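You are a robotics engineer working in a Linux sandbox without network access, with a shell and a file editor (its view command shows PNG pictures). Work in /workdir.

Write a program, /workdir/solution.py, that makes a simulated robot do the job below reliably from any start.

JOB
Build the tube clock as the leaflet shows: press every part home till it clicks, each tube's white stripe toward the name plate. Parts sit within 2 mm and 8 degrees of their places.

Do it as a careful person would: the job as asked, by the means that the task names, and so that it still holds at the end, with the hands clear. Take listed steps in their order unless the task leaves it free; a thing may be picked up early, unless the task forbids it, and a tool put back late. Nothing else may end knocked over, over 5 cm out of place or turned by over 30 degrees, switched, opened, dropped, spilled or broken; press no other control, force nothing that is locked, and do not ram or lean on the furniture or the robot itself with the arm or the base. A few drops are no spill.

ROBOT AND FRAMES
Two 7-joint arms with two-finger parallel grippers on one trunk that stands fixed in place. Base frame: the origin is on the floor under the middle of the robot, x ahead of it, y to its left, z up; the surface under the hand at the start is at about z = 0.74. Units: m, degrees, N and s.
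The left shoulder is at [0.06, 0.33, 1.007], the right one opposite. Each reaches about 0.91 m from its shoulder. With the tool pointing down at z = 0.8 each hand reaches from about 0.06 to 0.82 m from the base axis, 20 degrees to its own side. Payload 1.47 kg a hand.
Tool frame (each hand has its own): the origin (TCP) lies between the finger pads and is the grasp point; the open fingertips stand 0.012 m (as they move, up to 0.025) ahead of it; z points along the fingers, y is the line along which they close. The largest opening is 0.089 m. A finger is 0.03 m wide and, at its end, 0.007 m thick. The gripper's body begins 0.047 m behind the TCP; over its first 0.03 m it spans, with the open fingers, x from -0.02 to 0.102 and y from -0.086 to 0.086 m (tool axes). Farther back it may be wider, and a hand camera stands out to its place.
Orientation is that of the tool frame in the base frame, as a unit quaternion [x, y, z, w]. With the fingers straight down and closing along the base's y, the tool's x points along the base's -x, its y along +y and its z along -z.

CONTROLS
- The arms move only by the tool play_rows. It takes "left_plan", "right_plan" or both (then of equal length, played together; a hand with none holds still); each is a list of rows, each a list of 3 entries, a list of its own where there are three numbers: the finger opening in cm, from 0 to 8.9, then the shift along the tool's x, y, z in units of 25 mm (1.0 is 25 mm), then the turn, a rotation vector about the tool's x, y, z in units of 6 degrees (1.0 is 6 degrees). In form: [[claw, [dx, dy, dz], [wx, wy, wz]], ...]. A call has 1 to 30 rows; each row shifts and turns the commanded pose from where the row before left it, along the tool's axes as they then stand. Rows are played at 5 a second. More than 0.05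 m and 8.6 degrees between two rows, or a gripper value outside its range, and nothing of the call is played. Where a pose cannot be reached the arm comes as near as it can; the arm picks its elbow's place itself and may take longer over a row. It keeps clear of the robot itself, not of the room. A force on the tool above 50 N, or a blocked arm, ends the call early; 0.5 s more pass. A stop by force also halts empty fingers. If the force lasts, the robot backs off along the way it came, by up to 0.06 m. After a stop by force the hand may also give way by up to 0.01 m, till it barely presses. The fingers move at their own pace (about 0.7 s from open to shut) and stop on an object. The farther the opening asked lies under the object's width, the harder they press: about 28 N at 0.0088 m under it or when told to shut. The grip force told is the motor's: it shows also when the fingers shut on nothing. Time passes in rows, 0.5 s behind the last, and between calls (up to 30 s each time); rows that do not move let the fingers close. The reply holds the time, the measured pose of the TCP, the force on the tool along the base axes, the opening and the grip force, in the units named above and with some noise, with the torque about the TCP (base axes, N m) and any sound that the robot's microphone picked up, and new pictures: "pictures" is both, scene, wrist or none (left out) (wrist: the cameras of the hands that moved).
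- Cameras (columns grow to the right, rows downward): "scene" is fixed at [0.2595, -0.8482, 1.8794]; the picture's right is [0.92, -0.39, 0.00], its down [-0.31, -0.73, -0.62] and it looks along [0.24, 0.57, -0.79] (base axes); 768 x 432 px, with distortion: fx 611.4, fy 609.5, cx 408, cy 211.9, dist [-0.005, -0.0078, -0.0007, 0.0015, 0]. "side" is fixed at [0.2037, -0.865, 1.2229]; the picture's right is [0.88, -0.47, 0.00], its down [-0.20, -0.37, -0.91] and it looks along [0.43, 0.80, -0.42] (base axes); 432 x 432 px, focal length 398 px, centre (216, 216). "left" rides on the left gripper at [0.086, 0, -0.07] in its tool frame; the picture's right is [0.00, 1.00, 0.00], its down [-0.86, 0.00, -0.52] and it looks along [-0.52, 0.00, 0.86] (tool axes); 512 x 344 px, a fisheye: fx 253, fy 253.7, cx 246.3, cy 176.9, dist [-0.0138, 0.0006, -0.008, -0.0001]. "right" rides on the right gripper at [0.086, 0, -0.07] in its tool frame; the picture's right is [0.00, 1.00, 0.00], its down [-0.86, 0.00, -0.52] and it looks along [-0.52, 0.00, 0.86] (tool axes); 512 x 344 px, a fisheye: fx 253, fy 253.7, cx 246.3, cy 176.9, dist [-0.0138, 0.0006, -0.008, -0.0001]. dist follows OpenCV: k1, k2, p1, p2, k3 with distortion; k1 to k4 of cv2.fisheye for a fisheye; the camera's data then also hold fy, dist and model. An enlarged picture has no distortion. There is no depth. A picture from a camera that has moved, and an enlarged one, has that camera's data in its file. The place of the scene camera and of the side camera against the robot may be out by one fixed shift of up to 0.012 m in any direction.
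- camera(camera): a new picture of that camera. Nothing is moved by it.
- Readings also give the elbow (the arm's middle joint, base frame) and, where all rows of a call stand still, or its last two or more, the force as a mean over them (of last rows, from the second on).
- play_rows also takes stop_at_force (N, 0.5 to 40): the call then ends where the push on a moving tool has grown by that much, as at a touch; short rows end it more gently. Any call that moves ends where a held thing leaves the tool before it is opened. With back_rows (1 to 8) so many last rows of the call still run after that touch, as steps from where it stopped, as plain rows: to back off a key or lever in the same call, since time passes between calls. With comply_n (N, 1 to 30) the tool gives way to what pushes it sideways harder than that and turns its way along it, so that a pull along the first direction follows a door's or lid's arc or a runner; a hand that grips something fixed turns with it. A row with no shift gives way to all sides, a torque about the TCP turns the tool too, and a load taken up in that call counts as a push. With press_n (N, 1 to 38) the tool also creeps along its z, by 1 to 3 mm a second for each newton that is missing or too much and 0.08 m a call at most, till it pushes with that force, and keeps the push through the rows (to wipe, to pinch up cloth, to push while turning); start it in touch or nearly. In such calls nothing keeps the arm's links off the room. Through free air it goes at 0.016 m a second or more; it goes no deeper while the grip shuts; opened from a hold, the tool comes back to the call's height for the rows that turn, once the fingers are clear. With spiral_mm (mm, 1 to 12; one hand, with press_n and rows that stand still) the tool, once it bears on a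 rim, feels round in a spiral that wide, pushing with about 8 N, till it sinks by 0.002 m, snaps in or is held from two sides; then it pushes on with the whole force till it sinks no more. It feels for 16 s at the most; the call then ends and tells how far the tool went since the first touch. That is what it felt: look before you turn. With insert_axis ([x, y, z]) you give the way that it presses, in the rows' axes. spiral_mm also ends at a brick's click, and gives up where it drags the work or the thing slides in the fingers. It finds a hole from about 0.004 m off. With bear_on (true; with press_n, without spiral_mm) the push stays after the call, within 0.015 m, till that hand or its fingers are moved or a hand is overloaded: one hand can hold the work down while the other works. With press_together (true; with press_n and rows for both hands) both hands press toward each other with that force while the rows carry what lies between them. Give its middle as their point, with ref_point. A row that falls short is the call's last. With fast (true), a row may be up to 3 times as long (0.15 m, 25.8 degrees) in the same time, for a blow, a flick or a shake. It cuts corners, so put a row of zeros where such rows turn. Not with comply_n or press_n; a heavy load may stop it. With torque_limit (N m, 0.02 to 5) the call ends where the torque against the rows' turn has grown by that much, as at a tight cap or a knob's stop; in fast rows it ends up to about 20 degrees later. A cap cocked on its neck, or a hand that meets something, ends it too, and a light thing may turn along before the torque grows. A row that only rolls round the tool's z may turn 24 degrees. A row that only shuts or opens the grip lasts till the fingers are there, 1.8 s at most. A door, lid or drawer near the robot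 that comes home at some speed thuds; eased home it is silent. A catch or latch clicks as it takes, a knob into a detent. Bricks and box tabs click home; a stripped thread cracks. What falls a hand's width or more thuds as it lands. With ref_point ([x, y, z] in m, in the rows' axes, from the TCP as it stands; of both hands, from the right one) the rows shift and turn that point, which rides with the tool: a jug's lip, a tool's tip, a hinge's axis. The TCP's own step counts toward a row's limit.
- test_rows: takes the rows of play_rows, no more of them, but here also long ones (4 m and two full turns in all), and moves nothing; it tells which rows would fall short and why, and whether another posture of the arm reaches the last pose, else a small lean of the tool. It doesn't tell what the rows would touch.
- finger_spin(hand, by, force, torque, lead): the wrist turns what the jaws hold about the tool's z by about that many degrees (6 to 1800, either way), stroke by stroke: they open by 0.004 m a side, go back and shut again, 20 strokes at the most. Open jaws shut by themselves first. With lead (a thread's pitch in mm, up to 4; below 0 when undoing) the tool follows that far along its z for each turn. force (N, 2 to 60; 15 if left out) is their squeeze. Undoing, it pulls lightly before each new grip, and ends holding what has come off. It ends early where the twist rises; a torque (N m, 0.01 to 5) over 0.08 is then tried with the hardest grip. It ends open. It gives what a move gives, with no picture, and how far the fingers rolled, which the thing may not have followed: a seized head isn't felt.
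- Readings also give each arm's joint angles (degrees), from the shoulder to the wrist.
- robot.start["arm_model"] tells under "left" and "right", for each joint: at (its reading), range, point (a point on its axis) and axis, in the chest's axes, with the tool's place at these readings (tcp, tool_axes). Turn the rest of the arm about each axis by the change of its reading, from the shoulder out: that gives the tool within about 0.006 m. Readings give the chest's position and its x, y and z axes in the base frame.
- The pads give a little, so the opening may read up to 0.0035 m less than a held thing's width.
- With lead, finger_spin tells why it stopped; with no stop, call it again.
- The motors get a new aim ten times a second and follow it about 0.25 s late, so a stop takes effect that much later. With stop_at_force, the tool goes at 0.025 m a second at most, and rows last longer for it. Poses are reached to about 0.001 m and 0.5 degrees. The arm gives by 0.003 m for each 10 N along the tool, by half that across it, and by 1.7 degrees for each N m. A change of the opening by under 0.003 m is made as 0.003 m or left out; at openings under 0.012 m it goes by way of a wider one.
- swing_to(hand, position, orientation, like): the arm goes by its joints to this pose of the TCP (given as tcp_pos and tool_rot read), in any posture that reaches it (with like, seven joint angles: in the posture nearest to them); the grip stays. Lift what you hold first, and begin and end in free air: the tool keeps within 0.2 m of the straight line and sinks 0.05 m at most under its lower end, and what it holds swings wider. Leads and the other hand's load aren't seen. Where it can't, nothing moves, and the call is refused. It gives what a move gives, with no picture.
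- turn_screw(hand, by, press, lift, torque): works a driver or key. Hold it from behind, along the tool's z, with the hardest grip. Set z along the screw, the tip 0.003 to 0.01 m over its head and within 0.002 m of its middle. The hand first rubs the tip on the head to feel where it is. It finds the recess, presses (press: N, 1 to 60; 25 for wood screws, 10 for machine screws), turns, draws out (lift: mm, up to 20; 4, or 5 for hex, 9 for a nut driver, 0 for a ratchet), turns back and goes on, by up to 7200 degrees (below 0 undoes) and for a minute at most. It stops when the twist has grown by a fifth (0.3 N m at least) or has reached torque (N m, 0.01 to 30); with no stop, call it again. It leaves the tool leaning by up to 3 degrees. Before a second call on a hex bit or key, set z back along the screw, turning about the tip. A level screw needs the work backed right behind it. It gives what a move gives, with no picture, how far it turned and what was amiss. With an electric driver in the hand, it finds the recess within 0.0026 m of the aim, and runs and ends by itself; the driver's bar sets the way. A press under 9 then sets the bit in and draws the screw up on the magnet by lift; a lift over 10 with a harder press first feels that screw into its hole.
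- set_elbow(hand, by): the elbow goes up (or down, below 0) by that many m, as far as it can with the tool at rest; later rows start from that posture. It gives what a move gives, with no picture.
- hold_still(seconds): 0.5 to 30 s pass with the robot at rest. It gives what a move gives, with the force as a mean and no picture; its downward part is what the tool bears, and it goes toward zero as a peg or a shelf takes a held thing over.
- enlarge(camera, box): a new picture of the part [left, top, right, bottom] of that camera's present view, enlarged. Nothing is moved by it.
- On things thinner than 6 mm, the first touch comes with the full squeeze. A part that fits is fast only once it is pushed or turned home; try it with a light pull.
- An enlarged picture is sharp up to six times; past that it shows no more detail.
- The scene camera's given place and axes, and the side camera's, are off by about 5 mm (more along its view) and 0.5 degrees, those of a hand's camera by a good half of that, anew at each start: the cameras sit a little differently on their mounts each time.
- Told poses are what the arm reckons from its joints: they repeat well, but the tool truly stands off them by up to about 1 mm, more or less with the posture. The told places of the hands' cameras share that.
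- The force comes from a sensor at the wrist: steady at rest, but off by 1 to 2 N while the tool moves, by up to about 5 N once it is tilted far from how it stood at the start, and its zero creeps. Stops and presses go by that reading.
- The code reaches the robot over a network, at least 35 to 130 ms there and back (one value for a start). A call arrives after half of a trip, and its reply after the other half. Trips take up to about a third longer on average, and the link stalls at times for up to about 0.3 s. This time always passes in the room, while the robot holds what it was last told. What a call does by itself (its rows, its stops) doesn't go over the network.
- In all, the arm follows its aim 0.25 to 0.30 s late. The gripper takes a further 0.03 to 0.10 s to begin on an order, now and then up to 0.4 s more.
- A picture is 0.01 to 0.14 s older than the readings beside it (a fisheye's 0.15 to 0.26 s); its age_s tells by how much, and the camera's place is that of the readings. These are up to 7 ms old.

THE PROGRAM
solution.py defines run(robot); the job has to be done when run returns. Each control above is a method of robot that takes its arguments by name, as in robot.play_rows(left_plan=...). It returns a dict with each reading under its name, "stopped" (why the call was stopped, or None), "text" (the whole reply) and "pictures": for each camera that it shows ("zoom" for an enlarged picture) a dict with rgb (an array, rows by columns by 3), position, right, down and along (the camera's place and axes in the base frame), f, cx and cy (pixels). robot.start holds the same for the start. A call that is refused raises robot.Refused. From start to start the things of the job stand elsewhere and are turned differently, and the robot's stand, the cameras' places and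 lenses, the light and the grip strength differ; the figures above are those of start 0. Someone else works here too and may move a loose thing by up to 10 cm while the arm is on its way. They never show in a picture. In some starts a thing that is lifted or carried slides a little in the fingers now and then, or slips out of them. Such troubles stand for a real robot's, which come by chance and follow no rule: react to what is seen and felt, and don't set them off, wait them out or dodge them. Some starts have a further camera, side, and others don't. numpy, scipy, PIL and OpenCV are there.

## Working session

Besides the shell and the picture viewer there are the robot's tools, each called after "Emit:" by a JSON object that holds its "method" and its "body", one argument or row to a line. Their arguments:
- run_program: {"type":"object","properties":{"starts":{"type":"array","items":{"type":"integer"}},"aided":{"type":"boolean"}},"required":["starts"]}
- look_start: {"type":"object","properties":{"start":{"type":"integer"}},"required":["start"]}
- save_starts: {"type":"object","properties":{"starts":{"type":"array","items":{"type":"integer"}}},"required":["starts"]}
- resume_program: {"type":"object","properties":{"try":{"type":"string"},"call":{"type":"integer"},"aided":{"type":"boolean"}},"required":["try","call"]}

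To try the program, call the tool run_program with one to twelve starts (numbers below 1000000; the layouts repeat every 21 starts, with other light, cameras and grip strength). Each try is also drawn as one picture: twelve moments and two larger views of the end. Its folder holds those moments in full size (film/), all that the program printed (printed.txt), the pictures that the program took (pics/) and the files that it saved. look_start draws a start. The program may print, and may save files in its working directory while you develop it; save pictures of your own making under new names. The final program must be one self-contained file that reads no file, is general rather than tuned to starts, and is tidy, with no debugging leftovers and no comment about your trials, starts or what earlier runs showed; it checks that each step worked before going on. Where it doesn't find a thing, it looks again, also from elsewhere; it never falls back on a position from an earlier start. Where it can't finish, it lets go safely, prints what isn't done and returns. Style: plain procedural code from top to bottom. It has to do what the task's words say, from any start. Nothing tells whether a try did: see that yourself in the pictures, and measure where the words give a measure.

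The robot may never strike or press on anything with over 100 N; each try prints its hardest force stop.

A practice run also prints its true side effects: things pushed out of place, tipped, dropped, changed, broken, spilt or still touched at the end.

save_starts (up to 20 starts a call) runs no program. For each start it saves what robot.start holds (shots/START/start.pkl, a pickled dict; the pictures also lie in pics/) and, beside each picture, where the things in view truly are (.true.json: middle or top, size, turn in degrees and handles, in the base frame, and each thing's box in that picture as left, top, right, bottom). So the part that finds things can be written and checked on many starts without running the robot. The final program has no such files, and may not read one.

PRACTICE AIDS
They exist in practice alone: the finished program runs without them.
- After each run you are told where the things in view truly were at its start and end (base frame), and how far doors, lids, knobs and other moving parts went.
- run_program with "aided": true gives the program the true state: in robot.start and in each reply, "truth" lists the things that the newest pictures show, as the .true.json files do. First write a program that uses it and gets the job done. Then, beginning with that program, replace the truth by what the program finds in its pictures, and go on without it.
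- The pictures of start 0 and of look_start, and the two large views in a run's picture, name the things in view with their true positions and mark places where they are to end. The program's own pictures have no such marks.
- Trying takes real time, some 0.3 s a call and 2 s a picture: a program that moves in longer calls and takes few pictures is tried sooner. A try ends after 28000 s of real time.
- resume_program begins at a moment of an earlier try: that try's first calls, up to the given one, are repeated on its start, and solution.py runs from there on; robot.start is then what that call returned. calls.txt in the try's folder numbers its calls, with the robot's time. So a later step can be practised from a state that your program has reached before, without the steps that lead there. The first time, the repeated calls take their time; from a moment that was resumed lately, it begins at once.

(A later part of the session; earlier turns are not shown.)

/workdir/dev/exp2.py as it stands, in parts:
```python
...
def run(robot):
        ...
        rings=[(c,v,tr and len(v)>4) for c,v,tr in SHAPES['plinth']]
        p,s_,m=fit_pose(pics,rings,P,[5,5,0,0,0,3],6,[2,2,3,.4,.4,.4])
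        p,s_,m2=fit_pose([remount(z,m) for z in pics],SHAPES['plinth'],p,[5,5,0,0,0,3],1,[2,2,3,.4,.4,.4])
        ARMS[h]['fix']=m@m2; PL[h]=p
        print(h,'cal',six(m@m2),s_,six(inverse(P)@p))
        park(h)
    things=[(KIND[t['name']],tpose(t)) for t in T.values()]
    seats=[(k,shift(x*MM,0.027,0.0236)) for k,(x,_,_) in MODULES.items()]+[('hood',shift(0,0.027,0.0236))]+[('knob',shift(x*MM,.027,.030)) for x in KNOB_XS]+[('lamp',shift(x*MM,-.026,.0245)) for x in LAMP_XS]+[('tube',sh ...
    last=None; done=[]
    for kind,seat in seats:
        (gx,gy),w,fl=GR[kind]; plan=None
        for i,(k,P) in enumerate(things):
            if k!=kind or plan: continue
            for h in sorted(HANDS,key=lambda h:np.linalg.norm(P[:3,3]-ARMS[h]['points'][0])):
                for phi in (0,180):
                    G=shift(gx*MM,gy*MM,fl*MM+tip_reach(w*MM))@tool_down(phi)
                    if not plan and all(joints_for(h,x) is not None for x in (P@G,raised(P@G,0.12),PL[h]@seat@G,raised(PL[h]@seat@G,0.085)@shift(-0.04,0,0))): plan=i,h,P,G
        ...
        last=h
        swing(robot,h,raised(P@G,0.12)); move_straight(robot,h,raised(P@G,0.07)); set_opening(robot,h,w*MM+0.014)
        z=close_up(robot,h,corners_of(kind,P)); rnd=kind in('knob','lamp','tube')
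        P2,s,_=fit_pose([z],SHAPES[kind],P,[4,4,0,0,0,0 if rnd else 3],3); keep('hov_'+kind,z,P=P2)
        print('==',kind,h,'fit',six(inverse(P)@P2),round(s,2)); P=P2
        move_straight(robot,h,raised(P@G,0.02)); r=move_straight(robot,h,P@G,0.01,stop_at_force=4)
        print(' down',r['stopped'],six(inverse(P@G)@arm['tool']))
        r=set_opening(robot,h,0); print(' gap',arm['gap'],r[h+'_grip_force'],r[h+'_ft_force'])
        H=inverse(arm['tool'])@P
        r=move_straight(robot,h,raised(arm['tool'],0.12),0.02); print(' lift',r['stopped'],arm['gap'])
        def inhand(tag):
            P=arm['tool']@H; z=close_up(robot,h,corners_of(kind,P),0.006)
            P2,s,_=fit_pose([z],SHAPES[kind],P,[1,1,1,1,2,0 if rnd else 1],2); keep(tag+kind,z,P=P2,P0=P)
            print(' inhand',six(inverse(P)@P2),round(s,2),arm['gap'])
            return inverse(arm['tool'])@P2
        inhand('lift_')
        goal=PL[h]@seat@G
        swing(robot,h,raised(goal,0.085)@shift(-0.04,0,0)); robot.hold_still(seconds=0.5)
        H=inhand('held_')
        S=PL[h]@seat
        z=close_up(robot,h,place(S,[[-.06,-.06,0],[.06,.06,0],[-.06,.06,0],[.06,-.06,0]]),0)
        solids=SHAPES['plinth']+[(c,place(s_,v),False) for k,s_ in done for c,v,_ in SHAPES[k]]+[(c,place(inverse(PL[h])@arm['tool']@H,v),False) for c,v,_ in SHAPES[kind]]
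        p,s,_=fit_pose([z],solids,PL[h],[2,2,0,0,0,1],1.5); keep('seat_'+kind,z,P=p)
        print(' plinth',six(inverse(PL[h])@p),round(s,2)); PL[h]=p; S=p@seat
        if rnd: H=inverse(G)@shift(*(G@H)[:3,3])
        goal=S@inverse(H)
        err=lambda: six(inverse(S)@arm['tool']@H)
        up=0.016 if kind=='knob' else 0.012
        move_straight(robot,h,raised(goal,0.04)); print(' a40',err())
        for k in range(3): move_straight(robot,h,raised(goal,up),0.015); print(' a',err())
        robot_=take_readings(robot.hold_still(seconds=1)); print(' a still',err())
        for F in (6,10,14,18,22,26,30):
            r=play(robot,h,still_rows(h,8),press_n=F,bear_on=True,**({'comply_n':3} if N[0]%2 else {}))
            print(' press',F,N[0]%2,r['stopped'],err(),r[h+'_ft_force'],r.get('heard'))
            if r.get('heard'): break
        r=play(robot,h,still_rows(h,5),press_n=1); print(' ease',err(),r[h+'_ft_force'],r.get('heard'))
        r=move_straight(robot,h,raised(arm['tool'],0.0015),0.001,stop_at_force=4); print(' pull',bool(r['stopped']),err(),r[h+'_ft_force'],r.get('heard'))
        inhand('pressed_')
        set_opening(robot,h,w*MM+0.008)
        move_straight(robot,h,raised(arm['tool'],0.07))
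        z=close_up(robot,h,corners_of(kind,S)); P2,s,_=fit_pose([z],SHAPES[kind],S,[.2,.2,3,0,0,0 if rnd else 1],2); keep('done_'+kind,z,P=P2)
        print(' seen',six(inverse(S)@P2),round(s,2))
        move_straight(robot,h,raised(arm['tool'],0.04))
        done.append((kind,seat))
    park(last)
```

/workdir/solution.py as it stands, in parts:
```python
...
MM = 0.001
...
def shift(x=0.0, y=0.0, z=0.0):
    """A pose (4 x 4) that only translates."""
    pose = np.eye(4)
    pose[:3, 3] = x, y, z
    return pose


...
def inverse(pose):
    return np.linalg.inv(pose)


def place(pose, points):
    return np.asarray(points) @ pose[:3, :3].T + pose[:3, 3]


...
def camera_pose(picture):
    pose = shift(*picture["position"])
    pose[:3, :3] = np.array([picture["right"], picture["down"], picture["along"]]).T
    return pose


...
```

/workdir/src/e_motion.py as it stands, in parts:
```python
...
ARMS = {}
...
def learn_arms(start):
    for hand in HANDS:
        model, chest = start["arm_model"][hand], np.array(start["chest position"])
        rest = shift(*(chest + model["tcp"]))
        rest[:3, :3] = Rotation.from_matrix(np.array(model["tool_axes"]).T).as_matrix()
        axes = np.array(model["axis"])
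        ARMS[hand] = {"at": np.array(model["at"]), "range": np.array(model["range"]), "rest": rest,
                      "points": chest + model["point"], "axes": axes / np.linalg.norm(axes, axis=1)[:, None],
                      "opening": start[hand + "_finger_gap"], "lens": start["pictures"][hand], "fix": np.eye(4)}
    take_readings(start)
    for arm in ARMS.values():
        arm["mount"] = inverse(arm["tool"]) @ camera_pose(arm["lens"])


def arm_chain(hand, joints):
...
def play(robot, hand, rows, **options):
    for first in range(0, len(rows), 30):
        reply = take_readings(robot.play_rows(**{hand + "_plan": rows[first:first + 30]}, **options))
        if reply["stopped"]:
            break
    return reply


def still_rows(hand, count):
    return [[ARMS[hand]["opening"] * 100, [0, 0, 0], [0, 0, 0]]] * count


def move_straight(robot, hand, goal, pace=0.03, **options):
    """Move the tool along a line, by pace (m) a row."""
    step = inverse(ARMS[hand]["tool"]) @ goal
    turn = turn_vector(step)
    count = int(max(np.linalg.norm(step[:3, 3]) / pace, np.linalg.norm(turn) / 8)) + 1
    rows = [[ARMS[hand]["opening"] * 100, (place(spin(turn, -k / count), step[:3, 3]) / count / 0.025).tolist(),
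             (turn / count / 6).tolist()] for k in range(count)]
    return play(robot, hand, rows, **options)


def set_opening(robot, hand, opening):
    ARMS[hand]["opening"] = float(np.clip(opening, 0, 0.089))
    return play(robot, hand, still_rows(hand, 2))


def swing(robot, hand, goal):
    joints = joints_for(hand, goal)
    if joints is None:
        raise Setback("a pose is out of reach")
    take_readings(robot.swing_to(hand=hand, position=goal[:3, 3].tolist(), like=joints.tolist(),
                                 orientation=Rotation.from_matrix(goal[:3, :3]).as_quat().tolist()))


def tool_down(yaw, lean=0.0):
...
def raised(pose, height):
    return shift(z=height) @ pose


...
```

```bash
cd /workdir; cat runs/013_start5/printed.txt | head -45
```

```text
swing [-0.18 -0.38  0.3  -0.07 -0.25 -0.04] [ 30.4   6.   -3.  112.8   0.6  61.3  47.1]
[0, 0, 0] [-0.31 -0.32  0.1  -0.07 -0.25  0.08] [ 30.4   5.9  -3.  112.8   0.6  61.3  47.1]
[0, 0, 0] [-0.31 -0.32  0.1  -0.07 -0.25  0.08] [ 30.4   5.9  -3.  112.8   0.6  61.3  47.1]
[0, 0, 0] [-0.31 -0.32  0.1  -0.07 -0.25  0.08] [ 30.4   5.9  -3.  112.8   0.6  61.3  47.1]
[0.1, 0, 0] [-0.41 -0.32  0.1  -0.07 -0.25  0.08] [ 30.4   5.9  -3.  112.8   0.6  61.3  47.1]
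[0.1, 0, 0] [-0.51 -0.32  0.1  -0.07 -0.25  0.08] [ 30.4   5.9  -3.  112.8   0.6  61.3  47.1]
[0.1, 0, 0] [ 0.41 -0.49  0.1  -0.07 -0.25  0.08] [ 30.3   6.   -3.  112.6   0.6  61.4  47. ]
[0.1, 0, 0] [ 0.18 -0.43  0.2  -0.07 -0.25  0.08] [ 30.3   6.   -3.  112.6   0.6  61.4  47. ]
[0.1, 0, 0] [ 0.08 -0.43  0.2  -0.07 -0.25  0.08] [ 30.3   6.   -3.  112.6   0.6  61.4  47. ]
[0.1, 0, 0] [-0.02 -0.43  0.2  -0.07 -0.25  0.08] [ 30.3   6.   -3.  112.6   0.6  61.4  47. ]
[-0.1, 0, 0] [ 0.08 -0.43  0.2  -0.07 -0.25  0.08] [ 30.3   6.   -3.  112.6   0.6  61.4  47. ]
[-0.1, 0, 0] [ 0.18 -0.43  0.2  -0.07 -0.25  0.08] [ 30.3   6.   -3.  112.6   0.6  61.4  47. ]
[-0.1, 0, 0] [ 0.28 -0.43  0.2  -0.07 -0.25  0.08] [ 30.3   6.   -3.  112.6   0.6  61.4  47. ]
[-0.1, 0, 0] [ 0.38 -0.43  0.2  -0.07 -0.25  0.08] [ 30.3   6.   -3.  112.6   0.6  61.4  47. ]
[-0.1, 0, 0] [ 0.48 -0.43  0.2  -0.07 -0.25  0.08] [ 30.3   6.   -3.  112.6   0.6  61.4  47. ]
[-0.1, 0, 0] [-0.5  -0.08  0.2  -0.07 -0.25  0.08] [ 30.4   5.9  -3.  112.8   0.6  61.3  47.1]
[0, 0, 1] [-0.37 -0.45  0.2  -0.07 -0.25  0.08] [ 30.4   6.   -3.  112.9   0.6  61.2  47.1]
[0, 0, 1] [-0.37 -0.45  0.5  -0.07 -0.25  0.08] [ 30.4   6.   -3.  113.    0.6  61.   47.1]
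[0, 0, 1] [-0.5  -0.39  0.3  -0.07 -0.25  0.08] [ 30.4   6.1  -3.  113.1   0.6  60.8  47.1]
[0, 0, 1] [-0.5  -0.39 -0.6  -0.07 -0.25  0.08] [ 30.4   6.1  -3.  113.1   0.6  60.8  47.1]
[0, 0, 1] [-0.5  -0.39  0.6  -0.07 -0.25  0.08] [ 30.4   6.2  -3.  113.3   0.6  60.5  47. ]
[0, 0, 1] [-0.44 -0.26 -0.5  -0.07 -0.25  0.08] [ 30.4   6.2  -3.  113.3   0.6  60.5  47.1]
[0, 0, 1] [-0.21 -0.29  0.   -0.07 -0.25  0.08] [ 30.3   6.3  -2.9 113.5   0.6  60.2  47. ]
[0, 0, 1] [-0.28 -0.1   0.4  -0.07 -0.25  0.08] [ 30.3   6.4  -2.9 113.6   0.6  60.1  47. ]
[0, 0, -1] [-0.18 -0.38  0.5  -0.07 -0.25  0.08] [ 30.3   6.3  -2.9 113.5   0.6  60.2  47. ]
[0, 0, -1] [-0.09 -0.35  0.3  -0.09 -0.13  0.08] [ 30.3   6.3  -2.9 113.4   0.6  60.4  47. ]
[0, 0, -1] [-0.09 -0.35  0.2  -0.09 -0.13  0.08] [ 30.3   6.2  -2.9 113.3   0.6  60.5  47. ]
[0, 0, -1] [-0.21 -0.29  0.   -0.09 -0.13  0.08] [ 30.3   6.2  -2.9 113.2   0.6  60.7  47. ]
[0, 0, -1] [-0.03 -0.22  0.2  -0.09 -0.13  0.08] [ 30.3   6.1  -2.9 113.    0.6  60.9  47. ]
[0, 0, -1] [-0.06 -0.13 -0.1  -0.09 -0.13  0.08] [ 30.3   6.1  -2.9 112.9   0.6  61.   47. ]
[0, 0, -1] [ 0.1  -0.28 -0.2  -0.09 -0.13  0.08] [ 30.3   6.   -2.9 112.8   0.6  61.2  47. ]
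[0, 0, -1] [ 0.03 -0.09 -0.2  -0.07 -0.25  0.08] [ 30.3   6.   -2.9 112.7   0.6  61.4  47. ]
[0, 0, 8] [ 0.42 -0.27 -0.2  -0.07 -0.25  0.08] [ 30.2   6.5  -2.9 113.4   0.6  60.2  47. ]
[0, 0, -8] [ 0.36 -0.4  -0.3  -0.09 -0.13  0.08] [ 30.2   6.   -2.9 112.6   0.6  61.4  47. ]
[0, 0, 8] [ 0.07 -0.19  0.2  -0.07 -0.25  0.08] [ 30.2   6.4  -2.8 113.5   0.6  60.1  47. ]
[0, 0, -8] [ 0.03 -0.09  0.2  -0.21 -0.15  0.08] [ 30.2   6.   -2.8 112.7   0.6  61.3  47.1]
[0, 0, 8] [ 0.35 -0.09  0.6  -0.07 -0.25  0.08] [ 30.1   6.5  -2.7 113.4   0.6  60.1  47. ]
[0, 0, -8] [ 0.35 -0.09 -0.5  -0.21 -0.15  0.08] [ 30.1   6.   -2.7 112.6   0.5  61.4  47.1]
[0, 0, 8]z [-0.03 -0.22 -0.1  -0.07 -0.25  0.08] [ 30.1   6.4  -2.7 113.5   0.6  60.1  47.1]
[0, 0, -8]z [ 0.07 -0.19  0.1  -0.07 -0.25  0.08] [ 30.    6.   -2.6 112.7   0.5  61.4  47.1]
[0, 0, 8]z [ 0.14 -0.38  0.1  -0.07 -0.25  0.08] [ 30.    6.4  -2.6 113.5   0.6  60.1  47.1]
[0, 0, -8]z [ 0.2  -0.25  0.3  -0.07 -0.25  0.08] [ 30.    6.   -2.6 112.7   0.5  61.3  47.1]
[0, 0, 8]z [ 0.08 -0.5   0.1  -0.07 -0.25  0.08] [ 29.9   6.4  -2.5 113.5   0.6  60.1  47. ]
[0, 0, -8]z [ 0.23 -0.34  0.3  -0.07 -0.25  0.08] [ 29.9   6.   -2.5 112.6   0.5  61.4  47.1]
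[0, 0, 4]f [ 0.26 -0.12 -0.3  -0.07 -0.25  0.08] [ 29.9   6.3  -2.5 113.    0.5  60.8  47.1]
```

```bash
cd /workdir; python - <<'E'
s=open('src/e_motion.py').read()
s=s.replace('''        arm["mount"] = inverse(arm["tool"]) @ camera_pose(arm["lens"])
''','''        arm["mount"] = inverse(arm["tool"]) @ camera_pose(arm["lens"])
        arm["aim"] = arm["tool"]
''')
s=s.replace('''        if reply["stopped"]:
            break
    return reply
''','''        if reply["stopped"]:
            break
    if reply["stopped"] or "press_n" in options:
        ARMS[hand]["aim"] = ARMS[hand]["tool"]
    return reply
''')
s=s.replace('''    step = inverse(ARMS[hand]["tool"]) @ goal
''','''    step = inverse(ARMS[hand]["aim"]) @ goal
    ARMS[hand]["aim"] = goal
''')
s=s.replace('''.as_quat().tolist()))
''','''.as_quat().tolist()))
    ARMS[hand]["aim"] = goal
''')
open('src/e_motion.py','w').write(s)
s=open('dev/exp2.py').read()
s=s.replace("H=inverse(arm['tool'])@P\n","H=inverse(arm['tool'])@P; H=shift(y=-place(H,[gx*MM,gy*MM,0.012])[1])@H\n")
s=s.replace("        inhand('lift_')\n","").replace("H=inhand('held_')","inhand('held_')")
s=s.replace("    last=None; done=[]","    last=None; done=[]; seats=seats[:4]; rng=np.random.default_rng(1)")
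a=s.index("        for k in range(3): move_straight"); b=s.index("        set_opening(robot,h,w*MM+0.008)")
s=s[:a]+'''        def wig(r,n,turns,yaw=0):
            a=np.arange(n*turns+1)*2*np.pi/n; p=np.stack([r*np.cos(a),r*np.sin(a),0*a],1); p[0]=0; p[-1]=0
            y=yaw*np.sin(a*1.5); y[-1]=0
            return [[0,(d/25).tolist(),[0,0,float(w/6)]] for d,w in zip(np.diff(p,axis=0),np.diff(y))]
        def trial(name,rows,**kw):
            r=play(robot,h,rows,**kw); print('  T',kind,name,off,err(),r[h+'_ft_force'],r.get('heard'),bool(r['stopped'])); return r.get('heard')
        heard=None
        for rep in range(3):
            off=np.round(rng.normal(0,0.4,2),1) if rep else np.zeros(2)
            g=S@shift(*off*MM)@inverse(H)
            for name,rows,kw in (('w3',wig(0.8,8,2),dict(press_n=3)),('w2big',wig(1.3,8,3,0.6),dict(press_n=2)),('c',still_rows(h,12),dict(press_n=5,comply_n=1))):
                if heard: break
                move_straight(robot,h,raised(arm['tool'],0.012)); swing(robot,h,raised(g,0.02))
                move_straight(robot,h,raised(g,0.009),0.01)
                heard=trial(name,rows,**kw)
        move_straight(robot,h,raised(arm['tool'],0.012)) if not heard else 0
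        if not heard:
            swing(robot,h,raised(goal,0.02)); move_straight(robot,h,raised(goal,0.009),0.01)
            heard=trial('w3',wig(0.8,8,2),press_n=3)
        for F in (8,12,16,20,24,28):
            if heard: break
            heard=trial('P%d'%F,still_rows(h,8),press_n=F,comply_n=2,bear_on=True)
        r=play(robot,h,still_rows(h,5),press_n=1); print(' ease',err(),r[h+'_ft_force'],r.get('heard'))
'''+s[b:]
open('dev/exp4.py','w').write(s)
E
cat src/{a_geom,b_model,c_vision,e_motion}.py dev/exp4.py > solution.py; python -c "import solution"
```

```text
(no output)
```

Emit:
{"method": "run_program", "body": {
  "starts": [8,5,6],
  "aided": true
}}

```text
start 8: the program ran to its end; ended at 451 s after 274 calls; force stops 0; side effects: none; picture: runs/014_start8/film.png
truly, at the start (base frame, m): clock plinth middle [0.624, 0.019, 0.76], turned -90.0 degrees; logic module middle [0.742, 0.296, 0.748], turned 32.0 degrees; timer module middle [0.661, 0.523, 0.748], turned -53.0 degrees; power module middle [0.443, 0.027, 0.75], turned 141.0 degrees; buzzer module middle [0.525, 0.372, 0.749], turned -140.0 degrees; smoked hood middle [0.534, -0.379, 0.753], turned -146.0 degrees; brass knob middle [0.537, 0.217, 0.748], turned 169.0 degrees; brass knob middle [0.722, 0.137, 0.748], turned -81.0 degrees; dot lamp middle [0.702, 0.179, 0.762], turned 28.0 degrees; dot lamp middle [0.427, -0.226, 0.762], turned -144.0 degrees; glow tube middle [0.747, -0.072, 0.771], turned 115.0 degrees; glow tube middle [0.595, 0.213, 0.771], turned -150.0 degrees; glow tube middle [0.744, 0.418, 0.771], turned -78.0 degrees; glow tube middle [0.844, -0.254, 0.771], turned 124.0 degrees; glow tube middle [0.503, -0.102, 0.771], turned 101.0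 degrees; glow tube middle [0.621, -0.17, 0.771], turned 3.0 degrees
truly, at the end (base frame, m): clock plinth middle [0.623, 0.02, 0.76], turned -90.0 degrees; logic module middle [0.648, 0.074, 0.772], turned -89.0 degrees; timer module middle [0.606, 0.464, 0.748], turned -58.0 degrees; power module middle [0.649, -0.01, 0.773], turned -89.0 degrees; buzzer module middle [0.649, -0.046, 0.772], turned -89.0 degrees; smoked hood middle [0.534, -0.379, 0.753], turned -146.0 degrees; brass knob middle [0.537, 0.217, 0.748], turned 169.0 degrees; brass knob middle [0.722, 0.137, 0.748], turned -81.0 degrees; dot lamp middle [0.702, 0.179, 0.762], turned 28.0 degrees; dot lamp middle [0.427, -0.226, 0.762], turned -144.0 degrees; glow tube middle [0.747, -0.072, 0.771], turned 115.0 degrees; glow tube middle [0.595, 0.213, 0.771], turned -150.0 degrees; glow tube middle [0.744, 0.418, 0.771], turned -78.0 degrees; glow tube middle [0.844, -0.254, 0.771], turned 124.0 degrees; glow tube middle [0.503, -0.102, 0.771], turned 101.0 degrees; glow tube middle [0.621, -0.17, 0.771], turned 3.0 degrees
0.15 -0.28  0.08] [0.0, 0.5, 4.5] None False
  T buzzer w3 [0.  0.2] [ 0.08  0.32  5.19  0.15 -0.11  0.08] [0.4, 0.5, 2.8] None False
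  T buzzer w2big [0.  0.2] [-0.41 -0.07  5.2  -0.01  0.21  0.08] [0.6, -0.5, 1.2] None False
  T buzzer c [0.  0.2] [ 0.53  0.17  5.7   0.07 -0.03 -0.08] [-1.4, 0.4, 4.9] None False
  T buzzer w3 [0.  0.2] [-0.11  0.52  5.3   0.15  0.05 -0.08] [0.1, 0.2, 2.5] None False
  T buzzer P8 [0.  0.2] [-0.07  0.47  5.19  0.23 -0.2  -0.08] [-1.5, 1.0, 8.1] None False
  T buzzer P12 [0.  0.2] [-0.13  0.52  5.18  0.47 -0.44 -0.08] [-0.8, 1.1, 12.4] None False
  T buzzer P16 [0.  0.2] [-0.48  0.37  4.38  0.55 -0.52 -0.08] [-2.0, 1.8, 15.3] None False
  T buzzer P20 [0.  0.2] [-0.99  0.17 -1.13  0.87 -0.53 -0.08] [2.3, -0.9, 13.4] snap False
 ease [-1.   -0.82 -1.03  0.71 -0.53 -0.08] [6.8, -5.1, 0.8] None
 seen [-0.02  0.01  2.43  0.   -0.    0.14] 0.36
== power left fit [ 2.02 -0.5   0.    0.   -0.    0.47] 0.81
 down None [ 0.13 -0.16  0.19 -0.08 -0.22  0.01]
 gap 0.0173 27.9 [-0.1, -0.3, -0.2]
 lift None 0.0173
 inhand [-0.14 -0.33  0.04  0.02 -0.69  0.02] 0.61 0.0173
 plinth [-0.13 -0.96 -0.   -0.    0.   -0.28] 1.0
 a40 [ 0.11 -0.34 40.48  0.09  0.22  0.25]
  T power w3 [0. 0.] [ 0.3  -0.55  6.28  0.09  0.22  0.25] [-1.2, 0.8, 3.9] None False
  T power w2big [0. 0.] [ 0.09  0.03  6.21  0.08 -0.11 -0.07] [-1.0, -0.1, 2.9] None False
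  T power c [0. 0.] [ 0.6   0.3   6.07  0.25  0.21 -0.15] [-0.2, 0.0, 4.7] None False
  T power w3 [-0.3 -0.1] [ 0.39  0.12  6.21  0.08 -0.11 -0.07] [0.0, -0.9, 2.8] None False
  T power w2big [-0.3 -0.1] [-0.25 -0.21  5.88  0.17  0.13  0.09] [-0.4, 0.1, 1.0] None False
  T power c [-0.3 -0.1] [ 0.3   0.75  6.23  0.08 -0.27  0.17] [-0.3, 0.3, 4.6] None False
  T power w3 [-0.2  0.2] [ 0.55  0.39  6.22  0.   -0.19  0.09] [1.0, -0.2, 2.7] None False
  T power w2big [-0.2  0.2] [-0.   -0.09  5.98  0.09  0.22 -0.23] [-0.9, 0.2, 2.9] None False
  T power c [-0.2  0.2] [-0.23  1.    5.97  0.01  0.3   0.17] [0.3, -0.2, 4.9] None False
  T power w3 [-0.2  0.2] [ 1.05  0.6   6.02  0.   -0.19  0.25] [0.9, -0.8, 3.2] None False
  T power P8 [-0.2  0.2] [ 2.    0.72  5.23  0.08 -0.27  0.09] [-0.8, -0.3, 7.8] None False
  T power P12 [-0.2  0.2] [ 2.25  0.74  4.91  0.33 -0.19 -0.07] [-1.2, -0.4, 11.0] None False
  T power P16 [-0.2  0.2] [ 2.3   0.7  -0.4   0.41 -0.11  0.09] [-2.0, 1.0, 15.1] snap False
 ease [ 2.3   0.59 -0.4   0.41 -0.11 -0.07] [4.7, -3.7, 1.1] None
 seen [ 0.01  0.02  2.09 -0.   -0.    0.11] 0.45

start 5: the program ran to its end; ended at 461 s after 279 calls; force stops 0; side effects: none; picture: runs/014_start5/film.png
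truly, at the start (base frame, m): clock plinth middle [0.496, 0.044, 0.76], turned -170.0 degrees; logic module middle [0.547, 0.269, 0.748], turned -43.0 degrees; timer module middle [0.531, 0.355, 0.748], turned 49.0 degrees; power module middle [0.593, 0.198, 0.75], turned -80.0 degrees; buzzer module middle [0.768, 0.322, 0.749], turned 102.0 degrees; smoked hood middle [0.483, -0.315, 0.753], turned -120.0 degrees; brass knob middle [0.764, 0.188, 0.748], turned -55.0 degrees; brass knob middle [0.666, 0.162, 0.748], turned -160.0 degrees; dot lamp middle [0.668, 0.062, 0.762], turned -58.0 degrees; dot lamp middle [0.796, -0.338, 0.762], turned 123.0 degrees; glow tube middle [0.723, 0.068, 0.771], turned 124.0 degrees; glow tube middle [0.425, 0.222, 0.771], turned -137.0 degrees; glow tube middle [0.764, 0.271, 0.771], turned 21.0 degrees; glow tube middle [0.392, -0.126, 0.771], turned 142.0 degrees; glow tube middle [0.737, -0.175, 0.771], turned -168.0 degrees; glow tube middle [0.625, -0.121, 0.771], turned -111.0 degrees
truly, at the end (base frame, m): clock plinth middle [0.496, 0.044, 0.76], turned -170.0 degrees; logic module middle [0.554, 0.027, 0.772], turned -170.0 degrees; timer module middle [0.51, 0.02, 0.776], turned -168.0 degrees; power module middle [0.596, 0.272, 0.75], turned -84.0 degrees; buzzer module middle [0.429, 0.011, 0.773], turned -178.0 degrees; smoked hood middle [0.483, -0.315, 0.753], turned -120.0 degrees; brass knob middle [0.764, 0.188, 0.748], turned -55.0 degrees; brass knob middle [0.666, 0.162, 0.748], turned -160.0 degrees; dot lamp middle [0.668, 0.062, 0.762], turned -58.0 degrees; dot lamp middle [0.796, -0.338, 0.762], turned 123.0 degrees; glow tube middle [0.723, 0.068, 0.771], turned 124.0 degrees; glow tube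 middle [0.425, 0.222, 0.771], turned -137.0 degrees; glow tube middle [0.764, 0.271, 0.771], turned 21.0 degrees; glow tube middle [0.392, -0.126, 0.771], turned 142.0 degrees; glow tube middle [0.737, -0.175, 0.771], turned -168.0 degrees; glow tube middle [0.625, -0.121, 0.771], turned -111.0 degrees
  0.01  0.2   0.21] [0.3, 0.6, 7.8] None False
  T buzzer P12 [0.  0.2] [-0.76  0.26  6.3   0.02  0.31  0.21] [0.0, 0.3, 11.0] None False
  T buzzer P16 [0.  0.2] [-0.85  0.34  6.19  0.13  0.3   0.21] [-1.1, 0.4, 15.8] None False
  T buzzer P20 [0.  0.2] [-0.92  0.42  6.09  0.25  0.41  0.21] [-1.0, 1.3, 20.2] None False
  T buzzer P24 [0.  0.2] [-0.93  0.39  6.09  0.37  0.4   0.21] [-1.7, 1.1, 23.5] None False
  T buzzer P28 [0.  0.2] [-1.05  0.53  5.98  0.62  0.61  0.21] [-0.8, 0.3, 27.0] None False
 ease [ 3.56 -5.88  4.9  -0.    0.09  0.09] [0.0, -0.2, 0.4] None
 seen [-0.02  0.01  1.97 -0.   -0.   -0.  ] 0.35
== power left fit [-0.01 -0.52  0.   -0.    0.    0.05] 0.79
 down None [ 0.25  0.27 -0.11 -0.09  0.07  0.07]
 gap 0.0 22.2 [-0.2, -0.2, 0.8]
 lift None 0.0
 inhand [ 0.24  0.33 -0.14 -0.06  0.29  0.05] 0.27 0.0
 plinth [-0.2   0.05 -0.    0.    0.    0.05] 0.99
 a40 [ 0.02  0.3  40.29  0.09  0.07 -0.22]
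  T power w3 [0. 0.] [-0.76  0.92 -3.62  0.21  0.18 -0.1 ] [0.7, 0.0, 3.1] None False
  T power w2big [0. 0.] [-0.03  1.13 -3.61  0.09  0.07 -0.1 ] [-0.3, -1.3, 2.6] None False
  T power c [0. 0.] [-0.37 -0.35 -3.72  0.21  0.18  0.13] [0.0, 0.5, 5.2] None False
  T power w3 [-0.3 -0.1] [-0.7   0.26 -3.61  0.09  0.07  0.13] [1.0, -0.2, 1.9] None False
  T power w2big [-0.3 -0.1] [-0.19 -0.18 -3.49 -0.15 -0.02  0.01] [0.1, -0.3, 0.7] None False
  T power c [-0.3 -0.1] [-0.86 -0.24 -3.62  0.1   0.19  0.01] [-0.2, 0.6, 5.5] None False
  T power w3 [-0.2  0.2] [-0.63  1.04 -3.62  0.1   0.19  0.01] [0.7, 0.3, 2.8] None False
  T power w2big [-0.2  0.2] [-0.17  1.29 -3.52 -0.02  0.2   0.01] [0.5, -1.4, 2.6] None False
  T power c [-0.2  0.2] [-0.75  0.36 -3.62  0.1   0.19  0.12] [0.7, -0.2, 3.6] None False
  T power w3 [-0.2  0.2] [-1.03  0.3  -3.63  0.11  0.3   0.12] [-0.4, 1.4, 3.8] None False
  T power P8 [-0.2  0.2] [-1.09  0.38 -3.65  0.23  0.41  0.12] [-1.9, 2.0, 8.7] None False
  T power P12 [-0.2  0.2] [-1.13  0.48 -3.77  0.6   0.6   0.12] [-0.3, 0.9, 12.4] None False
  T power P16 [-0.2  0.2] [-1.1   0.42 -3.75  0.46  0.39  0.13] [-1.0, 1.1, 15.3] None False
  T power P20 [-0.2  0.2] [-1.06  0.54 -3.86  0.7   0.48  0.13] [-0.8, 1.6, 19.8] None False
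  T power P24 [-0.2  0.2] [-1.08  0.48 -3.86  0.93  0.46  0.13] [-1.9, 1.9, 24.8] None False
  T power P28 [-0.2  0.2] [-1.11  0.61 -3.99  1.18  0.67  0.13] [-1.6, 2.4, 29.5] None False
 ease [ 3.6  -2.57 -4.41  0.76 -0.1  -0.22] [2.8, -3.8, 1.4] None
 seen [ 0.02 -0.06 -0.95  0.    0.   -0.09] 0.45

start 6: the program ran to its end; ended at 436 s after 278 calls; force stops 0; side effects: none; picture: runs/014_start6/film.png
truly, at the start (base frame, m): clock plinth middle [0.547, 0.084, 0.76], turned -81.0 degrees; logic module middle [0.714, 0.057, 0.748], turned 57.0 degrees; timer module middle [0.41, 0.168, 0.748], turned -139.0 degrees; power module middle [0.632, 0.551, 0.75], turned 4.0 degrees; buzzer module middle [0.519, 0.315, 0.749], turned -142.0 degrees; smoked hood middle [0.517, -0.201, 0.753], turned -152.0 degrees; brass knob middle [0.708, -0.005, 0.748], turned 97.0 degrees; brass knob middle [0.807, -0.226, 0.748], turned -85.0 degrees; dot lamp middle [0.41, 0.285, 0.762], turned -70.0 degrees; dot lamp middle [0.679, 0.137, 0.762], turned -170.0 degrees; glow tube middle [0.805, 0.329, 0.771], turned -59.0 degrees; glow tube middle [0.629, 0.481, 0.771], turned 1.0 degrees; glow tube middle [0.756, 0.225, 0.771], turned 104.0 degrees; glow tube middle [0.485, -0.095, 0.771], turned -92.0 degrees; glow tube middle [0.763, -0.199, 0.771], turned 44.0 degrees; glow tube middle [0.682, -0.075, 0.771], turned 76.0 degrees
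truly, at the end (base frame, m): clock plinth middle [0.545, 0.084, 0.76], turned -81.0 degrees; logic module middle [0.562, 0.145, 0.779], turned -80.0 degrees; timer module middle [0.567, 0.102, 0.779], turned -82.0 degrees; power module middle [0.575, 0.059, 0.773], turned -80.0 degrees; buzzer module middle [0.581, 0.024, 0.772], turned -80.0 degrees; smoked hood middle [0.517, -0.201, 0.753], turned -152.0 degrees; brass knob middle [0.708, -0.005, 0.748], turned 97.0 degrees; brass knob middle [0.807, -0.226, 0.748], turned -85.0 degrees; dot lamp middle [0.41, 0.285, 0.762], turned -70.0 degrees; dot lamp middle [0.679, 0.137, 0.762], turned -170.0 degrees; glow tube middle [0.805, 0.329, 0.771], turned -59.0 degrees; glow tube middle [0.629, 0.481, 0.771], turned 1.0 degrees; glow tube middle [0.756, 0.225, 0.771], turned 104.0 degrees; glow tube middle [0.485, -0.095, 0.771], turned -92.0 degrees; glow tube middle [0.763, -0.199, 0.771], turned 44.0 degrees; glow tube middle [0.682, -0.075, 0.771], turned 76.0 degrees
 [0.19 0.45 5.9  0.07 0.16 0.1 ] [0.5, 0.2, 3.3] None False
  T buzzer w2big [0.  0.2] [0.29 0.78 6.29 0.32 0.22 0.18] [2.0, 0.1, 2.1] None False
  T buzzer c [0.  0.2] [ 0.43  0.63  5.9  -0.12 -0.15  0.02] [-0.9, 0.2, 5.3] None False
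  T buzzer w3 [0.  0.2] [ 0.14  0.78  5.7   0.04 -0.16  0.02] [1.9, 0.4, 2.5] None False
  T buzzer P8 [0.  0.2] [ 0.04  0.79  5.7   0.04 -0.16  0.02] [-0.4, 1.1, 7.2] None False
  T buzzer P12 [0.  0.2] [ 0.07  0.74  5.49  0.27 -0.43  0.02] [-0.6, 1.2, 12.5] None False
  T buzzer P16 [0.  0.2] [-0.63  0.51  4.49  0.18 -0.5  -0.06] [-1.5, 2.0, 16.2] None False
  T buzzer P20 [0.  0.2] [-1.32  0.98 -0.81  0.43 -0.44 -0.06] [-3.0, 3.2, 20.9] snap False
 ease [-1.45 -0.06 -0.91  0.34 -0.52 -0.06] [6.3, -2.4, 0.2] None
 seen [-0.02 -0.07  2.28  0.    0.   -0.01] 0.4
== power left fit [-0.54 -2.11  0.   -0.    0.   -0.11] 0.78
 down None [-0.13  0.24 -0.01  0.01 -0.23 -0.13]
 gap 0.0168 27.5 [0.0, 0.0, 0.5]
 lift None 0.0168
 inhand [ 0.26 -0.01 -0.05  0.01  0.36  0.02] 0.62 0.0168
 plinth [-0.14 -0.16 -0.    0.   -0.   -0.14] 1.0
 a40 [ 0.11  0.1  40.42 -0.01 -0.23  0.11]
  T power w3 [0. 0.] [-0.14  0.43  6.02 -0.01 -0.23  0.03] [0.6, 0.2, 3.3] None False
  T power w2big [0. 0.] [ 0.14  0.25  6.67  0.19  0.24 -0.05] [-0.1, -0.3, 0.4] None False
  T power c [0. 0.] [ 0.15  0.63  6.51  0.08 -0.16 -0.05] [0.3, 0.1, 4.9] None False
  T power w3 [-0.3 -0.1] [-0.38  0.27  5.92  0.15 -0.24  0.02] [1.0, 0.3, 3.2] None False
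  T power w2big [-0.3 -0.1] [-0.05  0.31  6.79  0.02  0.09  0.11] [0.1, -0.2, 1.3] None False
  T power c [-0.3 -0.1] [ 0.22  0.41  6.13  0.4  -1.24  0.02] [0.7, 0.6, 4.8] None False
  T power w3 [-0.2  0.2] [-0.39  0.41  6.    0.09  0.01  0.02] [0.3, 0.5, 2.1] None False
  T power w2big [-0.2  0.2] [-0.03  0.42  6.81 -0.16 -0.05  0.11] [-0.5, 0.4, 1.4] None False
  T power c [-0.2  0.2] [-0.29  0.41  6.11  0.08 -0.16  0.11] [0.2, -0.2, 4.6] None False
  T power w3 [-0.2  0.2] [-0.61  0.36  6.11  0.08 -0.16  0.11] [0.7, 0.2, 2.0] None False
  T power P8 [-0.2  0.2] [-0.41  0.44  5.85  0.21 -0.49  0.11] [-0.4, 0.8, 6.8] None False
  T power P12 [-0.2  0.2] [-0.66  0.19  5.16  0.36 -0.67  0.11] [-0.9, 1.3, 11.9] None False
  T power P16 [-0.2  0.2] [-1.07  0.26  4.78  0.51 -0.84  0.11] [-1.3, 2.7, 16.4] None False
  T power P20 [-0.2  0.2] [-1.6   0.35 -0.12  0.67  0.04  0.11] [-2.9, 2.6, 21.4] snap False
 ease [-1.68  0.21 -0.03  0.91  0.1   0.11] [7.6, -3.2, 0.3] None
 seen [-0.04  0.11  2.22 -0.   -0.    0.25] 0.81
```

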